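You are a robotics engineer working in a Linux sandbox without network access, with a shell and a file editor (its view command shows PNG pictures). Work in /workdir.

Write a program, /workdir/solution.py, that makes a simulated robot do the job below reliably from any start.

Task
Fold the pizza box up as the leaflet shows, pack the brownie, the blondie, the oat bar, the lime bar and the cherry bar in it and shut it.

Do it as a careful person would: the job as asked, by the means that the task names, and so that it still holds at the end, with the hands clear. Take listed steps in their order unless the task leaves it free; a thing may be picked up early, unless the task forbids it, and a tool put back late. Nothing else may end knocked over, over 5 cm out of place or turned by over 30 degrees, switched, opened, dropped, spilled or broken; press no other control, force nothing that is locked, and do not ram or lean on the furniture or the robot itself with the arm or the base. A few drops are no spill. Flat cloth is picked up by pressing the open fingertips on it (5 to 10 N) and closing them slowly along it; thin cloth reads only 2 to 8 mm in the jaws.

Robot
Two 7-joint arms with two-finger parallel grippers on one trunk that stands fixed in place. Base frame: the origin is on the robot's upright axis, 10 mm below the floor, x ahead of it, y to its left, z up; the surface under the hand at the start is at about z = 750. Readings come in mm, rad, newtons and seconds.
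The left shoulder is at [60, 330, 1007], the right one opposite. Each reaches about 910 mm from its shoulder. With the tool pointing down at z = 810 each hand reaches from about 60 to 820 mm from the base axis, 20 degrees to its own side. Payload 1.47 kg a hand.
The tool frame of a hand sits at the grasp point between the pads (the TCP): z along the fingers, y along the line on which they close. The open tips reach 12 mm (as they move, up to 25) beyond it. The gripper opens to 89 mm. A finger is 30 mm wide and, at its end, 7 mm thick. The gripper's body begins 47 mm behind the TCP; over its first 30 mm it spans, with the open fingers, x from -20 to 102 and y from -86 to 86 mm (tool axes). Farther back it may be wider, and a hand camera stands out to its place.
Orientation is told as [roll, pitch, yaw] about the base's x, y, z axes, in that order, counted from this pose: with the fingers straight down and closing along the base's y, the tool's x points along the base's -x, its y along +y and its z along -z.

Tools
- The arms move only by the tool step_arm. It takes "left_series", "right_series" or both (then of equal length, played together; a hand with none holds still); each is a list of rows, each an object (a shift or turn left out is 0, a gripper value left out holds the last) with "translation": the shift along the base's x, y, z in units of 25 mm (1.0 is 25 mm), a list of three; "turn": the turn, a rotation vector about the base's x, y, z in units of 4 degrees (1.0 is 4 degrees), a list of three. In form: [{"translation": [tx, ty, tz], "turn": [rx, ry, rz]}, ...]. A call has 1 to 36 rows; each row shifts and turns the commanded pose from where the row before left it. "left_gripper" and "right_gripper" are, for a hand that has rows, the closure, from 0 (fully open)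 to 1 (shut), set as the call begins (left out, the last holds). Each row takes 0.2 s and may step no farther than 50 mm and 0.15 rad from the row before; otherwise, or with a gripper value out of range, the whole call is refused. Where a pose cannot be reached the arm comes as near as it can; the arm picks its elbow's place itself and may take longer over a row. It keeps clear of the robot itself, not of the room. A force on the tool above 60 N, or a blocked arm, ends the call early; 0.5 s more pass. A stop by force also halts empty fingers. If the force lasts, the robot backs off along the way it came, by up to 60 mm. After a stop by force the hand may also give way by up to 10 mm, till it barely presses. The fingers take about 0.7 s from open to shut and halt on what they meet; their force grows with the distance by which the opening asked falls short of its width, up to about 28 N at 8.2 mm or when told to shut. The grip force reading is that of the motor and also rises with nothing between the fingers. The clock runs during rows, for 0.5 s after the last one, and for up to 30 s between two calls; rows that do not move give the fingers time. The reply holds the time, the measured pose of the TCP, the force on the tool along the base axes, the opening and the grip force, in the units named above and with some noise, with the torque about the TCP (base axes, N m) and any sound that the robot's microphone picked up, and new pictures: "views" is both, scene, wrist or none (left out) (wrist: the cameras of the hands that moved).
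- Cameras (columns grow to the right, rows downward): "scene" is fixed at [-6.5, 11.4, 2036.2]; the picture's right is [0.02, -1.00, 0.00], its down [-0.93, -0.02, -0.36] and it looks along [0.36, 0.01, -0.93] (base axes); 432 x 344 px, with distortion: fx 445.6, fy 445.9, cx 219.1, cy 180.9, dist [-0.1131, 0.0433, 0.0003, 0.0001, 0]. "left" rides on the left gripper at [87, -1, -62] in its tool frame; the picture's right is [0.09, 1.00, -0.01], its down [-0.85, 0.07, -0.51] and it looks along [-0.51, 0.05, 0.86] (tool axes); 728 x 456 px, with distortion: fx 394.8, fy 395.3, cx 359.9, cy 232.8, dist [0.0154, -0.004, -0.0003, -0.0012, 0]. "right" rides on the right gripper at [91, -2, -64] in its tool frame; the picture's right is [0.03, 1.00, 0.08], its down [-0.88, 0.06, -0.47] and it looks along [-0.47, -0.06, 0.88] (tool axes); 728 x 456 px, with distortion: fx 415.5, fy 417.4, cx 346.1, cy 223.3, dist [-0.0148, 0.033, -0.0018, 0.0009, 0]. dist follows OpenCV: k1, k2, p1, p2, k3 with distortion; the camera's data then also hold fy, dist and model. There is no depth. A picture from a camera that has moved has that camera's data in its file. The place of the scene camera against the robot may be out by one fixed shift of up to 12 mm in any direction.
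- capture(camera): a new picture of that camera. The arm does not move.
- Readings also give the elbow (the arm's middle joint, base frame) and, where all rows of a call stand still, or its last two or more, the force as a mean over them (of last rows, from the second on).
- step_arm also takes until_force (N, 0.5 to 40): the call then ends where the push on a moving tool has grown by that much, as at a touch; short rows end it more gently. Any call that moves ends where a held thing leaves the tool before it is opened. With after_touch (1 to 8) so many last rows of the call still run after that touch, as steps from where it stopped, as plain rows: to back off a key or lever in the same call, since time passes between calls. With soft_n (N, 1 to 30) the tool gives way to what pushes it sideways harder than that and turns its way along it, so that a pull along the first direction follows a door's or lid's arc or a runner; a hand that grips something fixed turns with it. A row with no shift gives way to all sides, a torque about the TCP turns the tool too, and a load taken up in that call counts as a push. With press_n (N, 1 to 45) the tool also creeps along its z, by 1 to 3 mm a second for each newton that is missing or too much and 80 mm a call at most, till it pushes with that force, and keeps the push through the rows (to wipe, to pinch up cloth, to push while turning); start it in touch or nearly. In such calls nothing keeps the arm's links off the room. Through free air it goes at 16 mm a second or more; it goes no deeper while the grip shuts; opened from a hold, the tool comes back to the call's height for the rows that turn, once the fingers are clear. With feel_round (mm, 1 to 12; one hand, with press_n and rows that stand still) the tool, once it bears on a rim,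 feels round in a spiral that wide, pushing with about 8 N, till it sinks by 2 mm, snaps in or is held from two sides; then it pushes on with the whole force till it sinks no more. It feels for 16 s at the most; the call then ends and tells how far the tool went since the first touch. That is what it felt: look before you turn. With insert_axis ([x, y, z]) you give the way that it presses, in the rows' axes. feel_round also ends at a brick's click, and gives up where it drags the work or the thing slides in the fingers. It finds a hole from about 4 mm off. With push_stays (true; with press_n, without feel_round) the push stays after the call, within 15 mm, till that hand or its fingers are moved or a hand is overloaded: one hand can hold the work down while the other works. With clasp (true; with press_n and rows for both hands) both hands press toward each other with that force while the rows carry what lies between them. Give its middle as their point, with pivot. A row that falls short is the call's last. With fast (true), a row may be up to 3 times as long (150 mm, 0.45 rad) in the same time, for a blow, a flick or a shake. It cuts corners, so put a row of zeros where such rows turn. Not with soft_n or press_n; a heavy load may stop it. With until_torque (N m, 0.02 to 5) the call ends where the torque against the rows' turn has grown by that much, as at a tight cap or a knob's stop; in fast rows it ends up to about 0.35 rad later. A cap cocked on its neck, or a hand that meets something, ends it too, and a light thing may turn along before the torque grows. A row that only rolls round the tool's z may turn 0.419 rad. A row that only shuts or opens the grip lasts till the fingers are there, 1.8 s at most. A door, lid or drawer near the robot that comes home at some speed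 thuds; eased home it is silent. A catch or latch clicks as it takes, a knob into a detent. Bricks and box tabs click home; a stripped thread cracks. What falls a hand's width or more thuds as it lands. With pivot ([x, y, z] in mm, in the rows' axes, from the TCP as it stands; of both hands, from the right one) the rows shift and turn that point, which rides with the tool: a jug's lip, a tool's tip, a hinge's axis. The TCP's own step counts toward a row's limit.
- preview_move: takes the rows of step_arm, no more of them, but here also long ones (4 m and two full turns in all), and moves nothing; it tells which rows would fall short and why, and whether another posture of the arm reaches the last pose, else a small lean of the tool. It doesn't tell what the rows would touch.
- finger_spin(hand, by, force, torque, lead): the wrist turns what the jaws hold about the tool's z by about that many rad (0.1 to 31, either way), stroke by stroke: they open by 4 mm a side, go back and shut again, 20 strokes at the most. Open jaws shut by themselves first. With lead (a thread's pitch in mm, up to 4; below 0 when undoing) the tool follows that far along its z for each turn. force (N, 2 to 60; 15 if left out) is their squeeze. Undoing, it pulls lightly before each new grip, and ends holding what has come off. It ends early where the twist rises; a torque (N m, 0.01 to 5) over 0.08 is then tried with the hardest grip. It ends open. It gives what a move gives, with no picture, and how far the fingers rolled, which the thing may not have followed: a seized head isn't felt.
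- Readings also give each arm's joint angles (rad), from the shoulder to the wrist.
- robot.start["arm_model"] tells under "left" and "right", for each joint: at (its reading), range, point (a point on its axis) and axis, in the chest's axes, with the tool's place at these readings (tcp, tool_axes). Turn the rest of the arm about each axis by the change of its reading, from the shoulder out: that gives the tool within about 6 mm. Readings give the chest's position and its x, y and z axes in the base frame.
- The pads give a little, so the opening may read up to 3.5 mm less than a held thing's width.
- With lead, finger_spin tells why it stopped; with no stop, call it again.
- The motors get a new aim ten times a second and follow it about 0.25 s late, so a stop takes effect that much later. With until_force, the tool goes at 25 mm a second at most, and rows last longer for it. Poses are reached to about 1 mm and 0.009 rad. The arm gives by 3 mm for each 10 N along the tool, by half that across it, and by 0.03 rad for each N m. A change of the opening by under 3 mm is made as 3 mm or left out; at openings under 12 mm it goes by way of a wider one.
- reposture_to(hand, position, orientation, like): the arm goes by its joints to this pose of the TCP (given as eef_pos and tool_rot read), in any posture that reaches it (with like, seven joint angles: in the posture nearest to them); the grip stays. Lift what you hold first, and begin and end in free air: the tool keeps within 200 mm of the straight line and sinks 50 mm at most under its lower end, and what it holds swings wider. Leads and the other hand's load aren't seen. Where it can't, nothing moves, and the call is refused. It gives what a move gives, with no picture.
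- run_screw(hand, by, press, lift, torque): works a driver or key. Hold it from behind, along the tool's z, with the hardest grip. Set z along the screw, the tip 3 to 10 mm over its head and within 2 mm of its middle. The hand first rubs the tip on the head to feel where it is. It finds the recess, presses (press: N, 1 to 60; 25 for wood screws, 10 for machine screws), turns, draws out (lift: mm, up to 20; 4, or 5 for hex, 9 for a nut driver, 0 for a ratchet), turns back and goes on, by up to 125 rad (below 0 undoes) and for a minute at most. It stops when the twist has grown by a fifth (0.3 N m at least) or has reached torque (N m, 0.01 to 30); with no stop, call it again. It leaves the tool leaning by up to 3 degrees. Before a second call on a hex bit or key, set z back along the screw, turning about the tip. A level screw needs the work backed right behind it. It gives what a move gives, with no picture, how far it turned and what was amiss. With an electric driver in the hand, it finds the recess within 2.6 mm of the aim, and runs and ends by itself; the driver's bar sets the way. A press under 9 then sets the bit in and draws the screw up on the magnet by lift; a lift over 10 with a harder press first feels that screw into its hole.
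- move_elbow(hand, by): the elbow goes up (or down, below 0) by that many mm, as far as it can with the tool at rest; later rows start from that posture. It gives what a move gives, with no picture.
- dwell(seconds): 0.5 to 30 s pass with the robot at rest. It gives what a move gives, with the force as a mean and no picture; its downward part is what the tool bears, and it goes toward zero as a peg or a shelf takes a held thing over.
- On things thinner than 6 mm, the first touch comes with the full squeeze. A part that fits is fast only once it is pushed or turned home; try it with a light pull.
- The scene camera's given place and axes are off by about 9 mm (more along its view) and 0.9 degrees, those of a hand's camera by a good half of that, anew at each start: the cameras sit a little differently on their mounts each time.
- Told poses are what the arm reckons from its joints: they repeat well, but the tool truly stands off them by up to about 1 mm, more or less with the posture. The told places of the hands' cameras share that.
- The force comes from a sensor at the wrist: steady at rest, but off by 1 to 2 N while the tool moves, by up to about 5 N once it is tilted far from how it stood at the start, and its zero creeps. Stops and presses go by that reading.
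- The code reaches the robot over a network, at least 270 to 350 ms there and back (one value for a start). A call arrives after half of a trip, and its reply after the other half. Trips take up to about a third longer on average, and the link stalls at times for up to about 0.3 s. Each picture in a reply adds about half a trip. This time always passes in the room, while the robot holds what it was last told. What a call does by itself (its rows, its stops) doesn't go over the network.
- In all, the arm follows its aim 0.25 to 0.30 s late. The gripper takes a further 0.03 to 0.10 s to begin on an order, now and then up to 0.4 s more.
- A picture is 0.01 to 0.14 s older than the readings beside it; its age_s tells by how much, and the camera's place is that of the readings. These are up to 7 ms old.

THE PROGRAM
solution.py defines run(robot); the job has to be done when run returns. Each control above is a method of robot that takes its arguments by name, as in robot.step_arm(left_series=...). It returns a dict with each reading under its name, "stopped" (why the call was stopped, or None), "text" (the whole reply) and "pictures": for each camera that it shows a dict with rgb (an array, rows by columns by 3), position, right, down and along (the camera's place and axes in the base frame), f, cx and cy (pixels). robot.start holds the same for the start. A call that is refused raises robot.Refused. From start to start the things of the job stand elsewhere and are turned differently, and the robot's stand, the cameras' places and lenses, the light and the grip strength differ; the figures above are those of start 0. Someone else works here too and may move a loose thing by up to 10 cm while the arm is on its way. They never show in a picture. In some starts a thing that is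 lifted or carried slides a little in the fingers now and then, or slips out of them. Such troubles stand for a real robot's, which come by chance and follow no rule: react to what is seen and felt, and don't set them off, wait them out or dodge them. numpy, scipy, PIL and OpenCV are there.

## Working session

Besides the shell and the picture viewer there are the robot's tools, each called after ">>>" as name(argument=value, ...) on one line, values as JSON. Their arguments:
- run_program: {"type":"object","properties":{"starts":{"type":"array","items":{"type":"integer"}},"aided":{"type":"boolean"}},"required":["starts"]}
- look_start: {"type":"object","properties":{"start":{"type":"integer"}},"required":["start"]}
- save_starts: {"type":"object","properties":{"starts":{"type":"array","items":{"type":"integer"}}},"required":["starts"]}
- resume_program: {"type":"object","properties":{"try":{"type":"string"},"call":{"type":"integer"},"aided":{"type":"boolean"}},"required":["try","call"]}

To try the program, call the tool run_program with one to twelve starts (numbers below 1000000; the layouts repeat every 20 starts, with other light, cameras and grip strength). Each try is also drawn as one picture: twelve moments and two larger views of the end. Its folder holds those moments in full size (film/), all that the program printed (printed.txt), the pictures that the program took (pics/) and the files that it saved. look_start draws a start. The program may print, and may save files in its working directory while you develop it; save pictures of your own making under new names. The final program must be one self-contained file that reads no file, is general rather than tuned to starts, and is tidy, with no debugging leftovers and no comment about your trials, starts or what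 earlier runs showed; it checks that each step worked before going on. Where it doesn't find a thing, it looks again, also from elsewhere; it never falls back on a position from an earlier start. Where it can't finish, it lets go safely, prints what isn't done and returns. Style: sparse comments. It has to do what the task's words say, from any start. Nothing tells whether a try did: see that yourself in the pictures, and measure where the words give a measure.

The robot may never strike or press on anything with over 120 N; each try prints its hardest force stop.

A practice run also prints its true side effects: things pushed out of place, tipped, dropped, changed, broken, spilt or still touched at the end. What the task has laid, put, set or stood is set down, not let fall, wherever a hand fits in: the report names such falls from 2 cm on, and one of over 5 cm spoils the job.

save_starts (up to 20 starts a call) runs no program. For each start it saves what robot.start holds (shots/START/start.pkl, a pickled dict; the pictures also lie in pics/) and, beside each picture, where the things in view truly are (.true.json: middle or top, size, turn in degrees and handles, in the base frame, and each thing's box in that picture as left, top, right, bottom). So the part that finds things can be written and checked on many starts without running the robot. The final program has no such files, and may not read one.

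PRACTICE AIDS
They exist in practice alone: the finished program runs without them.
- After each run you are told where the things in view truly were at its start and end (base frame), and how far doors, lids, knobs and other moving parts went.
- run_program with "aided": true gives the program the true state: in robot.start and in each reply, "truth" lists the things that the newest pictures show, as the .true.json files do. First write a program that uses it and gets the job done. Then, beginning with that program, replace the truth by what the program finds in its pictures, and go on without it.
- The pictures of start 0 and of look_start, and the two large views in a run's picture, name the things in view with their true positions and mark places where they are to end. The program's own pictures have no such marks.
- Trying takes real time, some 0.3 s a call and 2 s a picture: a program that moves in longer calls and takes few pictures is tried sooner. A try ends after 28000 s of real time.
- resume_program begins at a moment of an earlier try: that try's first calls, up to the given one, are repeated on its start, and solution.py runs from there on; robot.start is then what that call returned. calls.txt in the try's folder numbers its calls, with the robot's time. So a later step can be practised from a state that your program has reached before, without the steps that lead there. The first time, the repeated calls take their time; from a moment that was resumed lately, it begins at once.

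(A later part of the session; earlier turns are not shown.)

>>> run_program(starts=[5,17,12,19,0,21,9,18], aided=true)

```text
start 5: the program ran to its end; ended at 1256 s after 607 calls; force stops 1, the hardest at 65 N; side effects: none; picture: runs/100_start5/film.png
truly, at the start (base frame, mm): pizza box middle [408.0, -58.0, 739.0], turned 2.0 degrees; brownie middle [610.0, 66.0, 762.0], turned 61.0 degrees; pizza box inside top [408.0, -56.0, 741.0], turned 2.0 degrees; blondie middle [625.0, 136.0, 761.0], turned -109.0 degrees; oat bar middle [617.0, -12.0, 762.0], turned 44.0 degrees; lime bar middle [610.0, -92.0, 761.0], turned -44.0 degrees; cherry bar middle [609.0, -167.0, 761.0], turned 113.0 degrees; pizza box right front ear middle [522.0, -172.0, 739.0], turned to -0.0 degrees (shut 90.0, open 0.0); pizza box inner wall middle [413.0, -228.0, 739.0], turned to 0.0 degrees (shut 90.0, open 0.0); pizza box lid middle [402.0, 169.0, 739.0], turned to 0.0 degrees (shut 90.0, open 0.0); pizza box wall top middle [412.0, -201.0, 739.0], turned to -0.0 degrees (shut 90.0, open 0.0); pizza box right lid wing middle [503.0, 174.0, 739.0], turned to 0.0 degrees (shut 90.0, open 0.0); pizza box front wall middle [411.0, -173.0, 739.0], turned to -0.0 degrees (shut 90.0, open 0.0); pizza box back wall middle [405.0, 58.0, 739.0], turned to -0.0 degrees (shut 90.0, open 0.0); pizza box lid flap middle [399.0, 274.0, 739.0], turned to 0.0 degrees (shut 90.0, open 0.0); pizza box right back ear middle [515.0, 61.0, 739.0], turned to 0.0 degrees (shut 90.0, open 0.0)
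truly, at the end (base frame, mm): pizza box middle [400.0, 1.0, 739.0], turned 11.0 degrees; pizza box inside top [400.0, 3.0, 741.0], turned 11.0 degrees; pizza box wall top middle [417.0, -86.0, 787.0], turned to 91.3 degrees (shut 90.0, open 0.0); pizza box front wall middle [418.0, -89.0, 763.0], turned to 89.4 degrees (shut 90.0, open 0.0); pizza box inner wall middle [416.0, -82.0, 763.0], turned to 87.8 degrees (shut 90.0, open 0.0); pizza box lid flap middle [416.0, -78.0, 761.0], turned to 85.2 degrees (shut 90.0, open 0.0); pizza box left side middle [316.0, -15.0, 763.0], turned to 91.6 degrees (shut 90.0, open 0.0); pizza box left lid wing middle [322.0, -10.0, 765.0], turned to 100.9 degrees (shut 90.0, open 0.0); pizza box lid middle [399.0, 8.0, 784.0], turned to 94.5 degrees (shut 90.0, open 0.0); pizza box right back ear middle [441.0, 98.0, 762.0], turned to 92.5 degrees (shut 90.0, open 0.0); pizza box back wall middle [382.0, 92.0, 763.0], turned to 87.7 degrees (shut 90.0, open 0.0); pizza box right lid wing middle [476.0, 21.0, 765.0], turned to 100.5 degrees (shut 90.0, open 0.0); pizza box right side middle [484.0, 18.0, 763.0], turned to 91.6 degrees (shut 90.0, open 0.0); marble slab middle [617.0, -17.0, 744.0], turned -91.0 degrees; box leaflet middle [803.0, -53.0, 870.0], turned -94.0 degrees
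truly, parts that move: pizza box right front ear turns from 90 (shut) to 0 (open) degrees: -0 at the start, -78.9 to 171.4 on the way, 89.6 at the end; pizza box inner wall turns from 90 (shut) to 0 (open) degrees: 0 at the start, 0 to 109.2 on the way, 87.8 at the end; pizza box lid turns from 90 (shut) to 0 (open) degrees: 0 at the start, -2.3 to 94.5 on the way, 94.5 at the end; pizza box wall top turns from 90 (shut) to 0 (open) degrees: -0 at the start, -0 to 97.6 on the way, 91.3 at the end; pizza box right lid wing turns from 90 (shut) to 0 (open) degrees: 0 at the start, -0.1 to 171.7 on the way, 100.5 at the end; pizza box front wall turns from 90 (shut) to 0 (open) degrees: -0 at the start, -0 to 91.4 on the way, 89.4 at the end; pizza box back wall turns from 90 (shut) to 0 (open) degrees: -0 at the start, -1.4 to 90.8 on the way, 87.7 at the end; pizza box lid flap turns from 90 (shut) to 0 (open) degrees: 0 at the start, 0 to 94.6 on the way, 85.2 at the end
FAILED fold_front 0 Failure('stopped in row 15 (right hand): the force on the tool passed its limit at 65 N (the readings are from
FAILED fold_front 1 Failure('the front stands at 0 degrees')
FAILED pack_bar 0 Failure('stopped in row 2 (left hand): the arm was blocked (forearm on something outside); the commanded pose 
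FAILED pack_bar 1 Failure('stopped in row 6 (left hand): the arm was blocked (forearm on something outside); the commanded pose 
DONE

start 17: the program ran to its end; ended at 712 s after 321 calls; force stops 4, the hardest at 66 N; side effects: none; picture: runs/100_start17/film.png
truly, at the start (base frame, mm): pizza box middle [600.0, -281.0, 736.0], turned 10.0 degrees; brownie middle [778.0, -100.0, 758.0], turned -178.0 degrees; pizza box inside top [600.0, -279.0, 737.0], turned 10.0 degrees; blondie middle [714.0, 157.0, 756.0], turned -58.0 degrees; oat bar middle [723.0, 75.0, 757.0], turned 106.0 degrees; lime bar middle [685.0, 239.0, 756.0], turned -97.0 degrees; cherry bar middle [732.0, 1.0, 756.0], turned -165.0 degrees; pizza box lid flap middle [542.0, 46.0, 736.0], turned to 0.0 degrees (shut 90.0, open 0.0); pizza box left lid wing middle [461.0, -73.0, 736.0], turned to 0.0 degrees (shut 90.0, open 0.0); pizza box left back ear middle [471.0, -187.0, 736.0], turned to 0.0 degrees (shut 90.0, open 0.0); pizza box lid middle [560.0, -58.0, 736.0], turned to 0.0 degrees (shut 90.0, open 0.0); pizza box left side middle [491.0, -300.0, 736.0], turned to 0.0 degrees (shut 90.0, open 0.0); pizza box back wall middle [580.0, -167.0, 736.0], turned to -0.0 degrees (shut 90.0, open 0.0); pizza box right lid wing middle [659.0, -37.0, 736.0], turned to 0.0 degrees (shut 90.0, open 0.0); marble slab middle [730.0, 69.0, 740.0], turned -74.0 degrees; pizza box left front ear middle [512.0, -416.0, 736.0], turned to -0.0 degrees (shut 90.0, open 0.0)
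truly, at the end (base frame, mm): pizza box middle [516.0, -67.0, 736.0], turned 20.0 degrees; brownie middle [778.0, -100.0, 758.0], turned -178.0 degrees; pizza box inside top [516.0, -66.0, 738.0], turned 20.0 degrees; blondie middle [714.0, 157.0, 756.0], turned -58.0 degrees; oat bar middle [723.0, 75.0, 757.0], turned 106.0 degrees; lime bar middle [685.0, 239.0, 756.0], turned -97.0 degrees; cherry bar middle [732.0, 1.0, 756.0], turned -165.0 degrees; pizza box inner wall middle [552.0, -165.0, 799.0], turned to 19.6 degrees (shut 90.0, open 0.0); pizza box wall top middle [558.0, -180.0, 778.0], turned to 55.2 degrees (shut 90.0, open 0.0); pizza box left front ear middle [492.0, -166.0, 759.0], turned to 98.8 degrees (shut 90.0, open 0.0); pizza box front wall middle [553.0, -167.0, 755.0], turned to 52.6 degrees (shut 90.0, open 0.0); pizza box right front ear middle [599.0, -127.0, 759.0], turned to 96.8 degrees (shut 90.0, open 0.0); pizza box right back ear middle [542.0, 34.0, 759.0], turned to 95.2 degrees (shut 90.0, open 0.0); pizza box left back ear middle [431.0, -9.0, 759.0], turned to 97.8 degrees (shut 90.0, open 0.0); pizza box left side middle [436.0, -97.0, 760.0], turned to 91.6 degrees (shut 90.0, open 0.0); pizza box right side middle [597.0, -38.0, 760.0], turned to 91.6 degrees (shut 90.0, open 0.0)
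truly, parts that move: pizza box lid flap turns from 90 (shut) to 0 (open) degrees: 0 at the start, 0 to 0.1 on the way, 0.1 at the end; pizza box left lid wing turns from 90 (shut) to 0 (open) degrees: 0 at the start, 0 to 0 on the way, 0 at the end; pizza box left back ear turns from 90 (shut) to 0 (open) degrees: 0 at the start, -78.9 to 171.2 on the way, 97.8 at the end; pizza box lid turns from 90 (shut) to 0 (open) degrees: 0 at the start, -0.1 to 0.2 on the way, -0 at the end; pizza box left side turns from 90 (shut) to 0 (open) degrees: 0 at the start, -0.8 to 161.2 on the way, 91.6 at the end; pizza box back wall turns from 90 (shut) to 0 (open) degrees: -0 at the start, -0.2 to 0.1 on the way, 0 at the end; pizza box right lid wing turns from 90 (shut) to 0 (open) degrees: 0 at the start, 0 to 0.3 on the way, 0.3 at the end; pizza box left front ear turns from 90 (shut) to 0 (open) degrees: -0 at the start, -78.9 to 172 on the way, 98.8 at the end
FAILED fold_front 0 Failure('stopped in row 14 (right hand): the force on the tool passed its limit at 65 N (the readings are from
FAILED fold_front 1 Failure('stopped in row 12 (right hand): the force on the tool passed its limit at 66 N (the readings are from
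FAILED fold_front 2 Failure('stopped in row 12 (right hand): the force on the tool passed its limit at 64 N (the readings are from
FAILED fold_front 3 Failure('stopped in row 13 (right hand): the force on the tool passed its limit at 63 N (the readings are from
GAVE UP

start 12: the program ran to its end; ended at 646 s after 300 calls; force stops 4, the hardest at 68 N; side effects: none; picture: runs/100_start12/film.png
truly, at the start (base frame, mm): pizza box middle [392.0, -59.0, 735.0], turned 177.0 degrees; brownie middle [580.0, 125.0, 757.0], turned 120.0 degrees; pizza box inside top [391.0, -60.0, 737.0], turned 177.0 degrees; blondie middle [631.0, -26.0, 757.0], turned -138.0 degrees; oat bar middle [608.0, 39.0, 756.0], turned -92.0 degrees; lime bar middle [553.0, 210.0, 757.0], turned 129.0 degrees; cherry bar middle [652.0, -105.0, 757.0], turned -38.0 degrees; pizza box inner wall middle [401.0, 111.0, 735.0], turned to 0.0 degrees (shut 90.0, open 0.0); pizza box wall top middle [399.0, 84.0, 735.0], turned to -0.0 degrees (shut 90.0, open 0.0); pizza box front wall middle [398.0, 57.0, 735.0], turned to -0.0 degrees (shut 90.0, open 0.0); pizza box back wall middle [385.0, -174.0, 735.0], turned to -0.0 degrees (shut 90.0, open 0.0); pizza box left back ear middle [495.0, -180.0, 735.0], turned to 0.0 degrees (shut 90.0, open 0.0); pizza box left front ear middle [508.0, 53.0, 735.0], turned to -0.0 degrees (shut 90.0, open 0.0); pizza box left side middle [502.0, -65.0, 735.0], turned to 0.0 degrees (shut 90.0, open 0.0); pizza box right front ear middle [288.0, 65.0, 735.0], turned to -0.0 degrees (shut 90.0, open 0.0); pizza box lid middle [379.0, -285.0, 735.0], turned to 0.0 degrees (shut 90.0, open 0.0)
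truly, at the end (base frame, mm): pizza box middle [395.0, 27.0, 735.0], turned 170.0 degrees; brownie middle [580.0, 125.0, 757.0], turned 120.0 degrees; pizza box inside top [395.0, 25.0, 737.0], turned 170.0 degrees; blondie middle [631.0, -26.0, 757.0], turned -138.0 degrees; oat bar middle [608.0, 39.0, 756.0], turned -92.0 degrees; lime bar middle [553.0, 210.0, 757.0], turned 129.0 degrees; cherry bar middle [652.0, -105.0, 757.0], turned -38.0 degrees; pizza box inner wall middle [413.0, 131.0, 800.0], turned to 16.3 degrees (shut 90.0, open 0.0); pizza box wall top middle [415.0, 145.0, 777.0], turned to 53.8 degrees (shut 90.0, open 0.0); pizza box front wall middle [413.0, 132.0, 754.0], turned to 52.6 degrees (shut 90.0, open 0.0); pizza box right front ear middle [353.0, 119.0, 758.0], turned to 98.3 degrees (shut 90.0, open 0.0); pizza box left front ear middle [465.0, 102.0, 758.0], turned to 94.4 degrees (shut 90.0, open 0.0); pizza box left back ear middle [439.0, -67.0, 758.0], turned to 96.4 degrees (shut 90.0, open 0.0); pizza box right back ear middle [323.0, -47.0, 758.0], turned to 97.5 degrees (shut 90.0, open 0.0); pizza box left side middle [480.0, 12.0, 759.0], turned to 91.6 degrees (shut 90.0, open 0.0); pizza box right side middle [310.0, 41.0, 759.0], turned to 91.6 degrees (shut 90.0, open 0.0)
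truly, parts that move: pizza box inner wall turns from 90 (shut) to 0 (open) degrees: 0 at the start, 0 to 34.9 on the way, 16.3 at the end; pizza box wall top turns from 90 (shut) to 0 (open) degrees: -0 at the start, -0.1 to 94.8 on the way, 53.8 at the end; pizza box front wall turns from 90 (shut) to 0 (open) degrees: -0 at the start, -0 to 91.4 on the way, 52.6 at the end; pizza box back wall turns from 90 (shut) to 0 (open) degrees: -0 at the start, -0.2 to 0.2 on the way, -0 at the end; pizza box left back ear turns from 90 (shut) to 0 (open) degrees: 0 at the start, -78.9 to 172 on the way, 96.4 at the end; pizza box left front ear turns from 90 (shut) to 0 (open) degrees: -0 at the start, -78.9 to 168.8 on the way, 94.4 at the end; pizza box left side turns from 90 (shut) to 0 (open) degrees: 0 at the start, 0 to 161.6 on the way, 91.6 at the end; pizza box right front ear turns from 90 (shut) to 0 (open) degrees: -0 at the start, -78.9 to 172 on the way, 98.3 at the end
FAILED fold_front 0 Failure('stopped in row 12 (left hand): the force on the tool passed its limit at 66 N (the readings are from 
FAILED fold_front 1 Failure('stopped in row 12 (left hand): the force on the tool passed its limit at 68 N (the readings are from 
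FAILED fold_front 2 Failure('stopped in row 4 (right hand): the force on the tool passed its limit at 60 N (the readings are from 
FAILED fold_front 3 Failure('stopped in row 10 (left hand): the force on the tool passed its limit at 66 N (the readings are from 
GAVE UP

start 19: the program ran to its end; ended at 927 s after 446 calls; force stops 0; side effects: lime bar on the floor; lime bar was dropped, not set down; lime bar was let fall 72 cm into its place; picture: runs/100_start19/film.png
truly, at the start (base frame, mm): pizza box middle [533.0, -1.0, 732.0], turned -1.0 degrees; brownie middle [764.0, -23.0, 754.0], turned 59.0 degrees; pizza box inside top [533.0, 1.0, 734.0], turned -1.0 degrees; blondie middle [750.0, -201.0, 753.0], turned 141.0 degrees; oat bar middle [764.0, -105.0, 753.0], turned -43.0 degrees; lime bar middle [766.0, 156.0, 753.0], turned 101.0 degrees; cherry bar middle [763.0, 57.0, 753.0], turned 147.0 degrees; pizza box inner wall middle [529.0, -171.0, 732.0], turned to 0.0 degrees (shut 90.0, open 0.0); pizza box wall top middle [530.0, -144.0, 732.0], turned to -0.0 degrees (shut 90.0, open 0.0); pizza box left back ear middle [425.0, 117.0, 732.0], turned to 0.0 degrees (shut 90.0, open 0.0); pizza box left lid wing middle [438.0, 231.0, 732.0], turned to 0.0 degrees (shut 90.0, open 0.0); pizza box front wall middle [530.0, -116.0, 732.0], turned to -0.0 degrees (shut 90.0, open 0.0); pizza box right front ear middle [641.0, -121.0, 732.0], turned to -0.0 degrees (shut 90.0, open 0.0); pizza box back wall middle [536.0, 115.0, 732.0], turned to -0.0 degrees (shut 90.0, open 0.0); pizza box lid middle [538.0, 226.0, 732.0], turned to 0.0 degrees (shut 90.0, open 0.0); pizza box left front ear middle [420.0, -115.0, 732.0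], turned to -0.0 degrees (shut 90.0, open 0.0)
truly, at the end (base frame, mm): pizza box middle [474.0, -17.0, 732.0], turned 5.0 degrees; brownie middle [764.0, -23.0, 754.0], turned 59.0 degrees; pizza box inside top [474.0, -15.0, 734.0], turned 5.0 degrees; blondie middle [443.0, -20.0, 744.0], turned 6.0 degrees; oat bar middle [764.0, -105.0, 753.0], turned -43.0 degrees; lime bar middle [262.0, -266.0, 2.0], turned -115.0 degrees; cherry bar middle [763.0, 57.0, 753.0], turned 147.0 degrees; pizza box lid flap middle [445.0, 296.0, 800.0], turned to 54.2 degrees (shut 90.0, open 0.0); pizza box wall top middle [482.0, -105.0, 780.0], turned to 90.1 degrees (shut 90.0, open 0.0); pizza box left side middle [388.0, -24.0, 756.0], turned to 91.5 degrees (shut 90.0, open 0.0); pizza box left back ear middle [407.0, 63.0, 755.0], turned to 96.9 degrees (shut 90.0, open 0.0); pizza box inner wall middle [482.0, -101.0, 756.0], turned to 89.0 degrees (shut 90.0, open 0.0); pizza box front wall middle [482.0, -108.0, 756.0], turned to 89.4 degrees (shut 90.0, open 0.0); pizza box right side middle [559.0, -9.0, 756.0], turned to 91.5 degrees (shut 90.0, open 0.0); pizza box left lid wing middle [376.0, 197.0, 779.0], turned to 100.7 degrees (shut 90.0, open 0.0); pizza box right back ear middle [525.0, 74.0, 755.0], turned to 96.2 degrees (shut 90.0, open 0.0)
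truly, parts that move: pizza box inner wall turns from 90 (shut) to 0 (open) degrees: 0 at the start, 0 to 109.1 on the way, 89 at the end; pizza box wall top turns from 90 (shut) to 0 (open) degrees: -0 at the start, -0 to 91.2 on the way, 90.1 at the end; pizza box left back ear turns from 90 (shut) to 0 (open) degrees: 0 at the start, -78.9 to 170.3 on the way, 96.9 at the end; pizza box left lid wing turns from 90 (shut) to 0 (open) degrees: 0 at the start, 0 to 171.9 on the way, 100.7 at the end; pizza box front wall turns from 90 (shut) to 0 (open) degrees: -0 at the start, -0.1 to 91.4 on the way, 89.4 at the end; pizza box right front ear turns from 90 (shut) to 0 (open) degrees: -0 at the start, -78.9 to 170.9 on the way, 89.6 at the end; pizza box back wall turns from 90 (shut) to 0 (open) degrees: -0 at the start, -0.2 to 90.7 on the way, 9.2 at the end; pizza box lid turns from 90 (shut) to 0 (open) degrees: 0 at the start, 0 to 25.3 on the way, 4.9 at the end
FAILED pack_bar 0 Failure('the bar is not to be seen in its place')
FAILED pack_bar 1 Failure('the bar is no longer where it was seen')
FAILED pack_bar 2 Failure('the bar is no longer where it was seen')
FAILED pack_bar 3 Failure('the bar is no longer where it was seen')
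GAVE UP

start 0: the program ran to its end; ended at 1064 s after 527 calls; force stops 0; side effects: none; picture: runs/100_start0/film.png
truly, at the start (base frame, mm): pizza box middle [399.0, 26.0, 751.0], turned 6.0 degrees; brownie middle [606.0, -131.0, 773.0], turned 163.0 degrees; pizza box inside top [399.0, 28.0, 753.0], turned 6.0 degrees; blondie middle [589.0, -47.0, 774.0], turned 0.0 degrees; oat bar middle [603.0, 47.0, 773.0], turned 12.0 degrees; lime bar middle [606.0, -191.0, 773.0], turned 77.0 degrees; cherry bar middle [594.0, -268.0, 773.0], turned -38.0 degrees; pizza box inner wall middle [417.0, -143.0, 751.0], turned to 0.0 degrees (shut 90.0, open 0.0); pizza box wall top middle [415.0, -116.0, 751.0], turned to -0.0 degrees (shut 90.0, open 0.0); pizza box back wall middle [387.0, 141.0, 751.0], turned to -0.0 degrees (shut 90.0, open 0.0); marble slab middle [603.0, -119.0, 756.0], turned -91.0 degrees; pizza box right back ear middle [497.0, 153.0, 751.0], turned to 0.0 degrees (shut 90.0, open 0.0); pizza box right front ear middle [522.0, -79.0, 751.0], turned to -0.0 degrees (shut 90.0, open 0.0); pizza box front wall middle [412.0, -89.0, 751.0], turned to -0.0 degrees (shut 90.0, open 0.0); pizza box lid middle [375.0, 251.0, 751.0], turned to 0.0 degrees (shut 90.0, open 0.0); pizza box right lid wing middle [475.0, 265.0, 751.0], turned to 0.0 degrees (shut 90.0, open 0.0)
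truly, at the end (base frame, mm): pizza box middle [371.0, 1.0, 751.0], turned -15.0 degrees; pizza box inside top [372.0, 2.0, 753.0], turned -15.0 degrees; pizza box wall top middle [349.0, -85.0, 799.0], turned to 89.6 degrees (shut 90.0, open 0.0); pizza box front wall middle [348.0, -88.0, 775.0], turned to 89.4 degrees (shut 90.0, open 0.0); pizza box inner wall middle [350.0, -81.0, 776.0], turned to 89.6 degrees (shut 90.0, open 0.0); pizza box lid flap middle [351.0, -77.0, 773.0], turned to 85.1 degrees (shut 90.0, open 0.0); pizza box left side middle [288.0, 23.0, 775.0], turned to 91.5 degrees (shut 90.0, open 0.0); pizza box lid middle [373.0, 8.0, 796.0], turned to 94.6 degrees (shut 90.0, open 0.0); pizza box left lid wing middle [296.0, 25.0, 777.0], turned to 99.8 degrees (shut 90.0, open 0.0); pizza box right back ear middle [451.0, 71.0, 774.0], turned to 90.3 degrees (shut 90.0, open 0.0); pizza box back wall middle [395.0, 90.0, 775.0], turned to 87.6 degrees (shut 90.0, open 0.0); pizza box right lid wing middle [449.0, -15.0, 777.0], turned to 99.9 degrees (shut 90.0, open 0.0); pizza box right side middle [455.0, -21.0, 775.0], turned to 91.5 degrees (shut 90.0, open 0.0); box leaflet middle [794.0, 91.0, 882.0], turned -88.0 degrees; pulp strainer middle [365.0, -404.0, 762.0], turned -53.0 degrees; marble slab middle [603.0, -119.0, 756.0], turned -91.0 degrees
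truly, parts that move: pizza box inner wall turns from 90 (shut) to 0 (open) degrees: 0 at the start, 0 to 108.7 on the way, 89.6 at the end; pizza box wall top turns from 90 (shut) to 0 (open) degrees: -0 at the start, -0 to 93 on the way, 89.6 at the end; pizza box back wall turns from 90 (shut) to 0 (open) degrees: -0 at the start, -0.2 to 90.7 on the way, 87.6 at the end; pizza box right back ear turns from 90 (shut) to 0 (open) degrees: 0 at the start, -78.9 to 171.1 on the way, 90.3 at the end; pizza box right front ear turns from 90 (shut) to 0 (open) degrees: -0 at the start, -78.9 to 169.6 on the way, 89.6 at the end; pizza box front wall turns from 90 (shut) to 0 (open) degrees: -0 at the start, -0 to 91.4 on the way, 89.4 at the end; pizza box lid turns from 90 (shut) to 0 (open) degrees: 0 at the start, 0 to 94.6 on the way, 94.6 at the end; pizza box right lid wing turns from 90 (shut) to 0 (open) degrees: 0 at the start, 0 to 172 on the way, 99.9 at the end
FAILED pack_bar 0 Failure('a pose is out of reach')
DONE

start 21: the program ran to its end; ended at 486 s after 236 calls; force stops 0; side effects: brownie broken; picture: runs/100_start21/film.png
truly, at the start (base frame, mm): pizza box middle [460.0, -171.0, 744.0], turned 29.0 degrees; brownie middle [628.0, -67.0, 766.0], turned 58.0 degrees; pizza box inside top [459.0, -169.0, 745.0], turned 29.0 degrees; blondie middle [602.0, 72.0, 765.0], turned 26.0 degrees; oat bar middle [655.0, -141.0, 765.0], turned 152.0 degrees; lime bar middle [612.0, 2.0, 766.0], turned 169.0 degrees; cherry bar middle [575.0, 146.0, 766.0], turned 109.0 degrees; pizza box right lid wing middle [438.0, 79.0, 744.0], turned to 0.0 degrees (shut 90.0, open 0.0); pizza box lid flap middle [300.0, 121.0,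 744.0], turned to 0.0 degrees (shut 90.0, open 0.0); pizza box lid middle [351.0, 28.0, 744.0], turned to 0.0 degrees (shut 90.0, open 0.0); pizza box left side middle [362.0, -224.0, 744.0], turned to 0.0 degrees (shut 90.0, open 0.0); pizza box back wall middle [404.0, -69.0, 744.0], turned to -0.0 degrees (shut 90.0, open 0.0); pizza box right back ear middle [501.0, -17.0, 744.0], turned to 0.0 degrees (shut 90.0, open 0.0); pizza box front wall middle [515.0, -272.0, 744.0], turned to -0.0 degrees (shut 90.0, open 0.0); pizza box left back ear middle [307.0, -123.0, 744.0], turned to 0.0 degrees (shut 90.0, open 0.0); pizza box left front ear middle [419.0, -327.0, 744.0], turned to -0.0 degrees (shut 90.0, open 0.0)
truly, at the end (base frame, mm): pizza box middle [449.0, -94.0, 744.0], turned 17.0 degrees; brownie middle [617.0, -69.0, 760.0], turned 61.0 degrees; pizza box inside top [449.0, -92.0, 746.0], turned 17.0 degrees; blondie middle [603.0, 72.0, 765.0], turned 26.0 degrees; oat bar middle [656.0, -140.0, 765.0], turned 152.0 degrees; lime bar middle [612.0, 2.0, 766.0], turned 169.0 degrees; cherry bar middle [576.0, 146.0, 766.0], turned 109.0 degrees; pizza box left side middle [369.0, -118.0, 768.0], turned to 96.5 degrees (shut 90.0, open 0.0); pizza box right side middle [555.0, -62.0, 750.0], turned to 14.0 degrees (shut 90.0, open 0.0); pizza box left front ear middle [381.0, -228.0, 770.0], turned to -45.2 degrees (shut 90.0, open 0.0); pizza box left back ear middle [320.0, -21.0, 770.0], turned to -45.3 degrees (shut 90.0, open 0.0); marble slab middle [614.0, 9.0, 749.0], turned -76.0 degrees; box leaflet middle [826.0, -82.0, 875.0], turned -84.0 degrees; pizza box right back ear middle [521.0, 48.0, 750.0], turned to 0.0 degrees (shut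 90.0, open 0.0); pizza box right front ear middle [588.0, -175.0, 750.0], turned to 1.0 degrees (shut 90.0, open 0.0); pizza box front wall middle [483.0, -205.0, 744.0], turned to 0.0 degrees (shut 90.0, open 0.0)
truly, parts that move: pizza box right lid wing turns from 90 (shut) to 0 (open) degrees: 0 at the start, 0 to 0 on the way, 0 at the end; pizza box lid flap turns from 90 (shut) to 0 (open) degrees: 0 at the start, 0 to 0 on the way, 0 at the end; pizza box lid turns from 90 (shut) to 0 (open) degrees: 0 at the start, 0 to 0 on the way, 0 at the end; pizza box left side turns from 90 (shut) to 0 (open) degrees: 0 at the start, 0 to 161.2 on the way, 96.5 at the end; pizza box back wall turns from 90 (shut) to 0 (open) degrees: -0 at the start, -0 to 0.1 on the way, -0 at the end; pizza box right back ear turns from 90 (shut) to 0 (open) degrees: 0 at the start, 0 to 0 on the way, 0 at the end; pizza box front wall turns from 90 (shut) to 0 (open) degrees: -0 at the start, -0 to 0.1 on the way, 0 at the end; pizza box left back ear turns from 90 (shut) to 0 (open) degrees: 0 at the start, -78.9 to 0 on the way, -45.3 at the end
FAILED fold_sides 0 Failure('the far side stands at 15 degrees')
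FAILED fold_sides 1 Failure('the far side stands at 15 degrees')
FAILED fold_sides 2 Failure('the far side stands at 15 degrees')
FAILED fold_sides 3 Failure('the far side stands at 15 degrees')
GAVE UP

start 9: the program ran to its end; ended at 1174 s after 582 calls; force stops 0; side effects: none; picture: runs/100_start9/film.png
truly, at the start (base frame, mm): pizza box middle [427.0, -192.0, 750.0], turned 19.0 degrees; brownie middle [599.0, -97.0, 771.0], turned -114.0 degrees; pizza box inside top [427.0, -190.0, 751.0], turned 19.0 degrees; blondie middle [608.0, -28.0, 770.0], turned -77.0 degrees; oat bar middle [601.0, 47.0, 770.0], turned -170.0 degrees; lime bar middle [626.0, 108.0, 771.0], turned -82.0 degrees; cherry bar middle [627.0, 184.0, 771.0], turned -89.0 degrees; pizza box right lid wing middle [449.0, 58.0, 750.0], turned to 0.0 degrees (shut 90.0, open 0.0); pizza box lid flap middle [320.0, 122.0, 750.0], turned to 0.0 degrees (shut 90.0, open 0.0); pizza box back wall middle [390.0, -82.0, 750.0], turned to -0.0 degrees (shut 90.0, open 0.0); pizza box right side middle [532.0, -156.0, 750.0], turned to 0.0 degrees (shut 90.0, open 0.0); pizza box lid middle [354.0, 22.0, 750.0], turned to 0.0 degrees (shut 90.0, open 0.0); pizza box left side middle [322.0, -228.0, 750.0], turned to 0.0 degrees (shut 90.0, open 0.0); pizza box front wall middle [464.0, -302.0, 750.0], turned to -0.0 degrees (shut 90.0, open 0.0); pizza box right back ear middle [495.0, -47.0, 750.0], turned to 0.0 degrees (shut 90.0, open 0.0); pizza box left back ear middle [286.0, -119.0, 750.0], turned to 0.0 degrees (shut 90.0, open 0.0)
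truly, at the end (base frame, mm): pizza box middle [374.0, -86.0, 750.0], turned 2.0 degrees; pizza box inside top [374.0, -85.0, 751.0], turned 2.0 degrees; pizza box wall top middle [377.0, -175.0, 798.0], turned to 90.4 degrees (shut 90.0, open 0.0); pizza box front wall middle [377.0, -178.0, 774.0], turned to 89.4 degrees (shut 90.0, open 0.0); pizza box inner wall middle [377.0, -171.0, 774.0], turned to 88.7 degrees (shut 90.0, open 0.0); pizza box lid flap middle [377.0, -166.0, 771.0], turned to 85.1 degrees (shut 90.0, open 0.0); pizza box left side middle [288.0, -89.0, 774.0], turned to 91.6 degrees (shut 90.0, open 0.0); pizza box left lid wing middle [295.0, -84.0, 776.0], turned to 100.1 degrees (shut 90.0, open 0.0); pizza box lid middle [374.0, -79.0, 794.0], turned to 94.6 degrees (shut 90.0, open 0.0); pizza box right back ear middle [430.0, 4.0, 773.0], turned to 89.5 degrees (shut 90.0, open 0.0); pizza box back wall middle [371.0, 6.0, 774.0], turned to 87.6 degrees (shut 90.0, open 0.0); pizza box right lid wing middle [453.0, -79.0, 776.0], turned to 100.1 degrees (shut 90.0, open 0.0); pizza box right side middle [460.0, -83.0, 774.0], turned to 91.6 degrees (shut 90.0, open 0.0); marble slab middle [611.0, 56.0, 754.0], turned 84.0 degrees; pulp strainer middle [405.0, -525.0, 760.0], turned -125.0 degrees; box leaflet middle [779.0, -50.0, 881.0], turned -92.0 degrees
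truly, parts that move: pizza box right lid wing turns from 90 (shut) to 0 (open) degrees: 0 at the start, 0 to 171.9 on the way, 100.1 at the end; pizza box lid flap turns from 90 (shut) to 0 (open) degrees: 0 at the start, 0 to 96.2 on the way, 85.1 at the end; pizza box back wall turns from 90 (shut) to 0 (open) degrees: -0 at the start, -0.2 to 90.8 on the way, 87.6 at the end; pizza box right side turns from 90 (shut) to 0 (open) degrees: 0 at the start, 0 to 161.8 on the way, 91.6 at the end; pizza box lid turns from 90 (shut) to 0 (open) degrees: 0 at the start, -0.4 to 94.6 on the way, 94.6 at the end; pizza box left side turns from 90 (shut) to 0 (open) degrees: 0 at the start, 0 to 161.3 on the way, 91.6 at the end; pizza box front wall turns from 90 (shut) to 0 (open) degrees: -0 at the start, -0 to 91.4 on the way, 89.4 at the end; pizza box right back ear turns from 90 (shut) to 0 (open) degrees: 0 at the start, -78.9 to 172 on the way, 89.5 at the end
FAILED pack_bar 0 Failure('stopped in row 8 (right hand): the held thing left the tool; the commanded pose is now the measured o
FAILED pack_bar 0 Failure('stopped in row 1 (right hand): the held thing left the tool; the commanded pose is now the measured o
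DONE

start 18: the program ran to its end; ended at 657 s after 302 calls; force stops 3, the hardest at 67 N; side effects: none; picture: runs/100_start18/film.png
truly, at the start (base frame, mm): pizza box middle [444.0, 9.0, 741.0], turned 3.0 degrees; brownie middle [672.0, -146.0, 763.0], turned -33.0 degrees; pizza box inside top [443.0, 11.0, 743.0], turned 3.0 degrees; blondie middle [670.0, -40.0, 763.0], turned 66.0 degrees; oat bar middle [669.0, 34.0, 763.0], turned -86.0 degrees; lime bar middle [677.0, 117.0, 763.0], turned 170.0 degrees; cherry bar middle [684.0, -231.0, 763.0], turned -169.0 degrees; drip dish middle [413.0, -613.0, 748.0], turned -88.0 degrees; pizza box back wall middle [438.0, 125.0, 741.0], turned to -0.0 degrees (shut 90.0, open 0.0); juicer base middle [459.0, -752.0, 797.0], turned -112.0 degrees; pulp strainer middle [371.0, -444.0, 752.0], turned -60.0 degrees; pizza box right back ear middle [549.0, 129.0, 741.0], turned to 0.0 degrees (shut 90.0, open 0.0); pizza box lid middle [433.0, 235.0, 741.0], turned to 0.0 degrees (shut 90.0, open 0.0); pizza box left back ear middle [328.0, 119.0, 741.0], turned to 0.0 degrees (shut 90.0, open 0.0); pizza box right side middle [554.0, 14.0, 741.0], turned to 0.0 degrees (shut 90.0, open 0.0); pizza box right lid wing middle [534.0, 243.0, 741.0], turned to 0.0 degrees (shut 90.0, open 0.0)
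truly, at the end (base frame, mm): pizza box middle [439.0, -31.0, 742.0], turned 5.0 degrees; brownie middle [672.0, -146.0, 763.0], turned -33.0 degrees; pizza box inside top [439.0, -29.0, 743.0], turned 5.0 degrees; blondie middle [670.0, -40.0, 763.0], turned 66.0 degrees; oat bar middle [669.0, 34.0, 763.0], turned -86.0 degrees; lime bar middle [677.0, 117.0, 763.0], turned 170.0 degrees; cherry bar middle [684.0, -231.0, 763.0], turned -169.0 degrees; pizza box inner wall middle [447.0, -128.0, 794.0], turned to 64.2 degrees (shut 90.0, open 0.0); pizza box wall top middle [449.0, -151.0, 783.0], turned to 44.8 degrees (shut 90.0, open 0.0); pizza box left back ear middle [373.0, 49.0, 765.0], turned to 96.1 degrees (shut 90.0, open 0.0); pizza box left front ear middle [389.0, -117.0, 765.0], turned to 103.1 degrees (shut 90.0, open 0.0); pizza box right front ear middle [503.0, -108.0, 765.0], turned to 102.4 degrees (shut 90.0, open 0.0); pizza box right back ear middle [491.0, 59.0, 765.0], turned to 96.4 degrees (shut 90.0, open 0.0); pizza box front wall middle [448.0, -137.0, 761.0], turned to 52.8 degrees (shut 90.0, open 0.0); pizza box left side middle [354.0, -38.0, 766.0], turned to 92.0 degrees (shut 90.0, open 0.0); pizza box right side middle [524.0, -24.0, 766.0], turned to 92.0 degrees (shut 90.0, open 0.0)
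truly, parts that move: pizza box back wall turns from 90 (shut) to 0 (open) degrees: -0 at the start, -0.2 to 0.2 on the way, 0 at the end; pizza box right back ear turns from 90 (shut) to 0 (open) degrees: 0 at the start, -78.9 to 172 on the way, 96.4 at the end; pizza box lid turns from 90 (shut) to 0 (open) degrees: 0 at the start, -0.3 to 0.2 on the way, -0.3 at the end; pizza box left back ear turns from 90 (shut) to 0 (open) degrees: 0 at the start, -78.9 to 168.7 on the way, 96.1 at the end; pizza box right side turns from 90 (shut) to 0 (open) degrees: 0 at the start, 0 to 161.7 on the way, 92 at the end; pizza box right lid wing turns from 90 (shut) to 0 (open) degrees: 0 at the start, 0 to 0 on the way, 0 at the end; pizza box left lid wing turns from 90 (shut) to 0 (open) degrees: 0 at the start, 0 to 0 on the way, 0 at the end; pizza box left front ear turns from 90 (shut) to 0 (open) degrees: -0 at the start, -78.9 to 171.8 on the way, 103.1 at the end
FAILED fold_front 0 Failure('the front stands at 52 degrees')
FAILED fold_front 1 Failure('stopped in row 6 (left hand): the force on the tool passed its limit at 65 N (the readings are from a
FAILED fold_front 2 Failure('stopped in row 5 (left hand): the force on the tool passed its limit at 60 N (the readings are from a
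FAILED fold_front 3 Failure('stopped in row 12 (right hand): the force on the tool passed its limit at 67 N (the readings are from
GAVE UP
```

```bash
cd /workdir; for s in 12 18; do echo == $s; cut -c1-190 runs/100_start$s/log.txt | sed 's/  */ /g' | sed -n '/^fold_front/,/failed/p' | sed -n '6,/failed/p' | sed -E 's/\] \[[^]]*\] F/] h/' | head -24; done; for s in 5 17 19 0 9; do echo == $s; cut -c1-190 runs/100_start$s/log.txt | sed 's/  */ /g' | sed -E 's/\] \[[^]]*\] F/] h/' | grep -E "over|low|failed" | head -6 | tail -4; done
```

```text
== 12
 released [ 0.6 -211.9 14. ] F[0 0 1] h[ 0 0 47] wt=2 iw=15 
 raised [ 0.9 -89. 82.8] F[ 1 -1 3] h[ 0 0 46] fw=84 wt=12 iw=30 
 raised [ 0.9 -185. 38.7] F[0 0 0] h[ 0 0 47] fw=44 wt=4 iw=16 
 raised [ 1.2 -106.2 41.6] F[ 0 -5 0] h[ 0 0 46] fw=91 
 over [ 1.1 -102.5 64.6] F[ 1 -3 0] h[ 0 0 46] 
 over [ 0.9 -94.2 60.9] F[ 0 -8 8] h[ 0 0 46] Lfe=111 Rfe=111 wt=28 iw=29 
 over [ 0.8 -89.5 54.6] F[ 2 -3 9] h[ 0 0 46] wt=56 
 over [ 0.9 -88. 50.6] F[ 2 -4 29] h[ 0 0 46] Lfe=109 Rfe=110 wt=86 iw=13 
 over [ 0.1 -65.2 52. ] F[ 0 -6 8] h[ 0 1 46] Lfe=106 Rfe=106 wt=76 iw=16 
FAILED Failure('stopped in row 12 (left hand): the force on the tool passed its limit at 66 N (the readings are from after the stop); the commanded pose is n [('fold_front', 1107), ('roll_in
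 failed [ 1.4 -59.9 49.9] F[-1 -1 5] h[-1 2 4] Lfe=95 Rfe=98 wt=79 iw=20 
== 18
 released [ 0.5 -213.2 13.6] F[0 0 0] h[ 0 0 47] wt=1 iw=20 
 raised [ 1.1 -91. 82.8] F[ 0 -1 2] h[-1 -1 48] fw=81 wt=10 iw=38 
 raised [ -0. -186.3 39. ] F[0 0 0] h[-1 -1 48] fw=42 wt=1 iw=21 
 raised [ 0.6 -107. 41.2] F[-1 -5 -1] h[-1 -1 48] fw=91 
 over [ 0.9 -102.1 64.1] F[ 0 -4 0] h[-1 -1 48] wt=4 
 over [ 1.2 -95. 59.8] F[ 2 -9 8] h[-1 -1 48] Lfe=112 Rfe=112 wt=27 iw=36 
 over [ 0.9 -91.3 55. ] F[ 2 -4 10] h[-1 -1 48] wt=52 
 over [ 1. -89.3 50.7] F[ 1 -5 33] h[ 0 -1 47] wt=85 iw=13 
 over [ 0.2 -64.1 51.7] F[ 0 -3 7] h[-1 -1 48] Lfe=109 Rfe=109 wt=74 iw=22 
 low [ 0.6 -41.9 3.5] F[1 0 3] h[ 0 -1 47] Lfe=90 Rfe=90 fw=86 wt=67 iw=76 
 home [ 0.4 -63.3 3.8] F[0 2 0] h[ 0 -1 48] fw=90 wt=65 iw=109 
 home [ 1.4 -67.4 3.6] F[0 6 0] h[ 0 -1 47] wt=70 
 home [ 1.3 -68.4 3.2] F[ 0 13 0] h[ 0 -1 47] 
 L12 t=390 ok 0.60 moved 2.0 err [0.7 1.6] 0.1 fw=53 wt=47 iw=64 f:52
FAILED Failure('the front stands at 52 degrees') [] []
 failed [-2.8 51. 4. ] F[ 1 -1 48] 
== 5
 over [ 0.1 -89.3 55.4] F[ 1 0 11] h[ 0 0 46] Lfe=106 Rfe=105 wt=51 
 over [ -0.3 -88.8 52.5] F[-1 -5 36] h[ 0 0 46] Lfe=98 Rfe=96 wt=69 iw=25 
 over [ 0.3 -65.7 53.5] F[ 0 -6 10] h[ 0 0 46] wt=67 iw=24 
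 failed [ 9.8 -52.4 49.8] F[1 0 5] h[-1 1 4] wt=79 
== 17
 over [ 0.5 -91.4 54.8] F[ 2 -3 10] h[-1 0 43] wt=53 
 over [ 0.4 -89.4 50.7] F[ 0 -3 31] h[ 0 -1 42] Rfe=109 wt=86 iw=14 
 over [ -0. -66. 52.4] F[ 0 -3 5] h[-1 0 42] Lfe=107 Rfe=107 wt=73 iw=18 
 failed [ 2. -60. 49.3] F[-3 -1 5] h[-3 2 4] Lfe=99 Rfe=99 wt=78 iw=24 
== 19
 over [ 0.6 -90.2 53.8] F[ 2 -4 11] h[-1 -1 44] wt=61 
 over [ 0.3 -88.6 50.3] F[-1 -4 33] h[-1 -1 44] wt=87 iw=11 
 over [ -0.3 -63.1 51.4] F[ 1 -1 6] h[-1 -1 45] Lfe=105 Rfe=104 wt=77 iw=17 
 low [ 0.7 -41.4 3.1] F[0 2 4] h[-1 -1 45] Lfe=91 Rfe=90 fw=88 wt=91 iw=53 
== 0
 over [ -0.4 -90.2 54.9] F[ 1 -2 10] h[-1 -2 46] wt=53 
 over [ -0.4 -88.3 50.8] F[ 1 -2 29] h[-1 -2 46] Lfe=109 Rfe=108 wt=86 iw=14 
 over [ -1. -64.8 53. ] F[ 0 -3 5] h[-1 -2 46] Lfe=105 Rfe=104 wt=71 iw=18 
 low [ -0.2 -41.4 3.4] F[0 3 2] h[-1 -2 46] Lfe=90 Rfe=90 fw=88 wt=92 iw=52 
== 9
 over [ -0.6 -90.9 54.4] F[ 2 -3 10] h[ 0 1 47] wt=56 
 over [ -0.7 -89.3 50.4] F[ 2 -2 30] h[ 0 1 46] Lfe=106 Rfe=106 wt=87 iw=14 
 over [ -1.4 -65.9 52. ] F[ 0 -4 6] h[ 0 2 47] Lfe=103 Rfe=103 wt=73 iw=17 
 low [ -0.1 -42.7 3.1] F[1 2 2] h[ 0 1 47] Lfe=90 Rfe=90 fw=88 wt=97 iw=50 
```

```bash
cd /workdir
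f() { cut -c1-260 runs/100_start$1/log.txt | sed 's/  */ /g' | sed 's/; the commanded pose is now the measured one//; s/array//g'; }; echo == 19; f 19 | sed -n '/^pack_bar/,$p' | sed -n '6,16p'; echo == 9; f 9 | grep -A4 -B2 FAILED | cut -c1-200; echo == 0;  grep FAILED runs/100_start0/log.txt | cut -c1-420; echo == 5; f 5 | sed -n '/^pack_bar/,$p' | grep -A1 FAILED; f 5 | grep home | sed -E 's/\] \[[^]]*\] F/] h/' | tail -8 | head -7
```

```text
== 19
pack_bar 
 hover [309.7 139.9 12. ] q 0.84 ('lime bar', ([ 0.7, -0.3]), 0, ([-0.8, -1.9]))
 grip 0.5 0.8 grip -1.1 2.0 grip -1.9 3.9 L28 t=773 ok 0.33 moved 301.3 err [-224.3 -180.8] -2.1 
 set [-30.5 -54.1 11.2] F[0 0 0] 
 packed [-36.5 -53.5 3. ] q 0.09 ('lime bar', ([-29.4, -5.5]), 8, ([ 1.6, -1. ]))
FAILED Failure('the bar is not to be seen in its place') [] []
 failed 
pack_bar 1
 L31 t=810 ok 0.58 moved 307.7 err [ 0.7 16.2] 0.1 f:68 b:107 l:71
 hover [-65.5 -23.4 3. ] q 0.40 ('blondie', ([-32.9, -9.4]), -1, ([2.1, 1.3]))
FAILED Failure('the bar is no longer where it was seen') [] []
== 9
 hover [224.7 -17. 12. ] q 0.89 ('brownie', ([ 0.1, -0.3]), 1, ([-2.6, -2.8]))
 grip 0.5 0.5 grip -1.2 1.6 grip -2.3 4.1 set [225.2 -16.4 17.3] F[-1 0 2] ELBOW 466 
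FAILED Failure('stopped in row 8 (right hand): the held thing left the tool') [('pack_bar', 1416), ('carry_in', 1393), ('move', 139)] []
 failed ELBOW 466 
pack_bar 1
 L25 t=743 ok 0.84 moved 1.7 err [ 0.8 -0.4] -0.1 f:91 b:9 l:7
 hover [226. -14.7 12. ] q 0.89 ('brownie', ([ 0.2, -0.3]), 1, ([-2.3, -3.2]))
--
 hover [236.6 53.2 12. ] q 0.80 ('blondie', ([ 0.7, -0.2]), 0, ([-0.2, -2.2]))
 grip 0.5 0.7 grip -1.1 1.0 grip -2.6 17.9 set [237.1 54.1 21.1] F[0 1 0] ELBOW 467 
FAILED Failure('stopped in row 1 (right hand): the held thing left the tool') [('pack_bar', 1416), ('carry_in', 1391), ('move', 139)] []
 failed ELBOW 467 
pack_bar 1
 L45 t=1025 ok 0.83 moved 0.2 err [-0. -0.5] 0.6 f:90 b:9 l:7
 hover [237.5 55.1 12. ] q 0.70 ('blondie', ([0.7, 1.7]), 0, ([-2.3, 0.1]))
== 0
FAILED Failure('a pose is out of reach') [('pack_bar', 1414), ('pick', 1359), ('move', 139)] ['right hand out of reach, approached as far as the arm can: row 2 (row 2: joint 1, 7 at its end (1 is at the shoulder); short by 39.0 mm and 0.0 rad)']
== 5
FAILED Failure('stopped in row 2 (left hand): the arm was blocked (forearm on something outside)') [('pack_bar', 1405), ('loose_bars', 1297)] []
 failed ELBOW 425 
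--
FAILED Failure('stopped in row 6 (left hand): the arm was blocked (forearm on something outside)') [('pack_bar', 1414), ('pick', 1359), ('move', 139)] []
 failed ELBOW 418 
 home [ -0.5 -54.8 3.5] F[0 9 0] h[ 2 -7 42] Lfe=90 Rfe=90 fw=89 wt=82 iw=84 
 home [ -0.4 -59.4 3.2] F[2 9 0] h[ 2 -7 42] wt=73 iw=98 
 home [ -0.7 -63.3 3.1] F[ 2 11 0] h[ 1 -7 42] wt=70 iw=106 
 home [ -1.1 -66.3 2.9] F[ 0 13 1] h[ 1 -8 42] iw=109 
 home [ -1.4 -66.1 2.9] F[ 1 18 0] h[ 0 -12 40] 
 home [-0.4 83.8 50. ] F[ 2 5 41] lid=92 fl=89 
```

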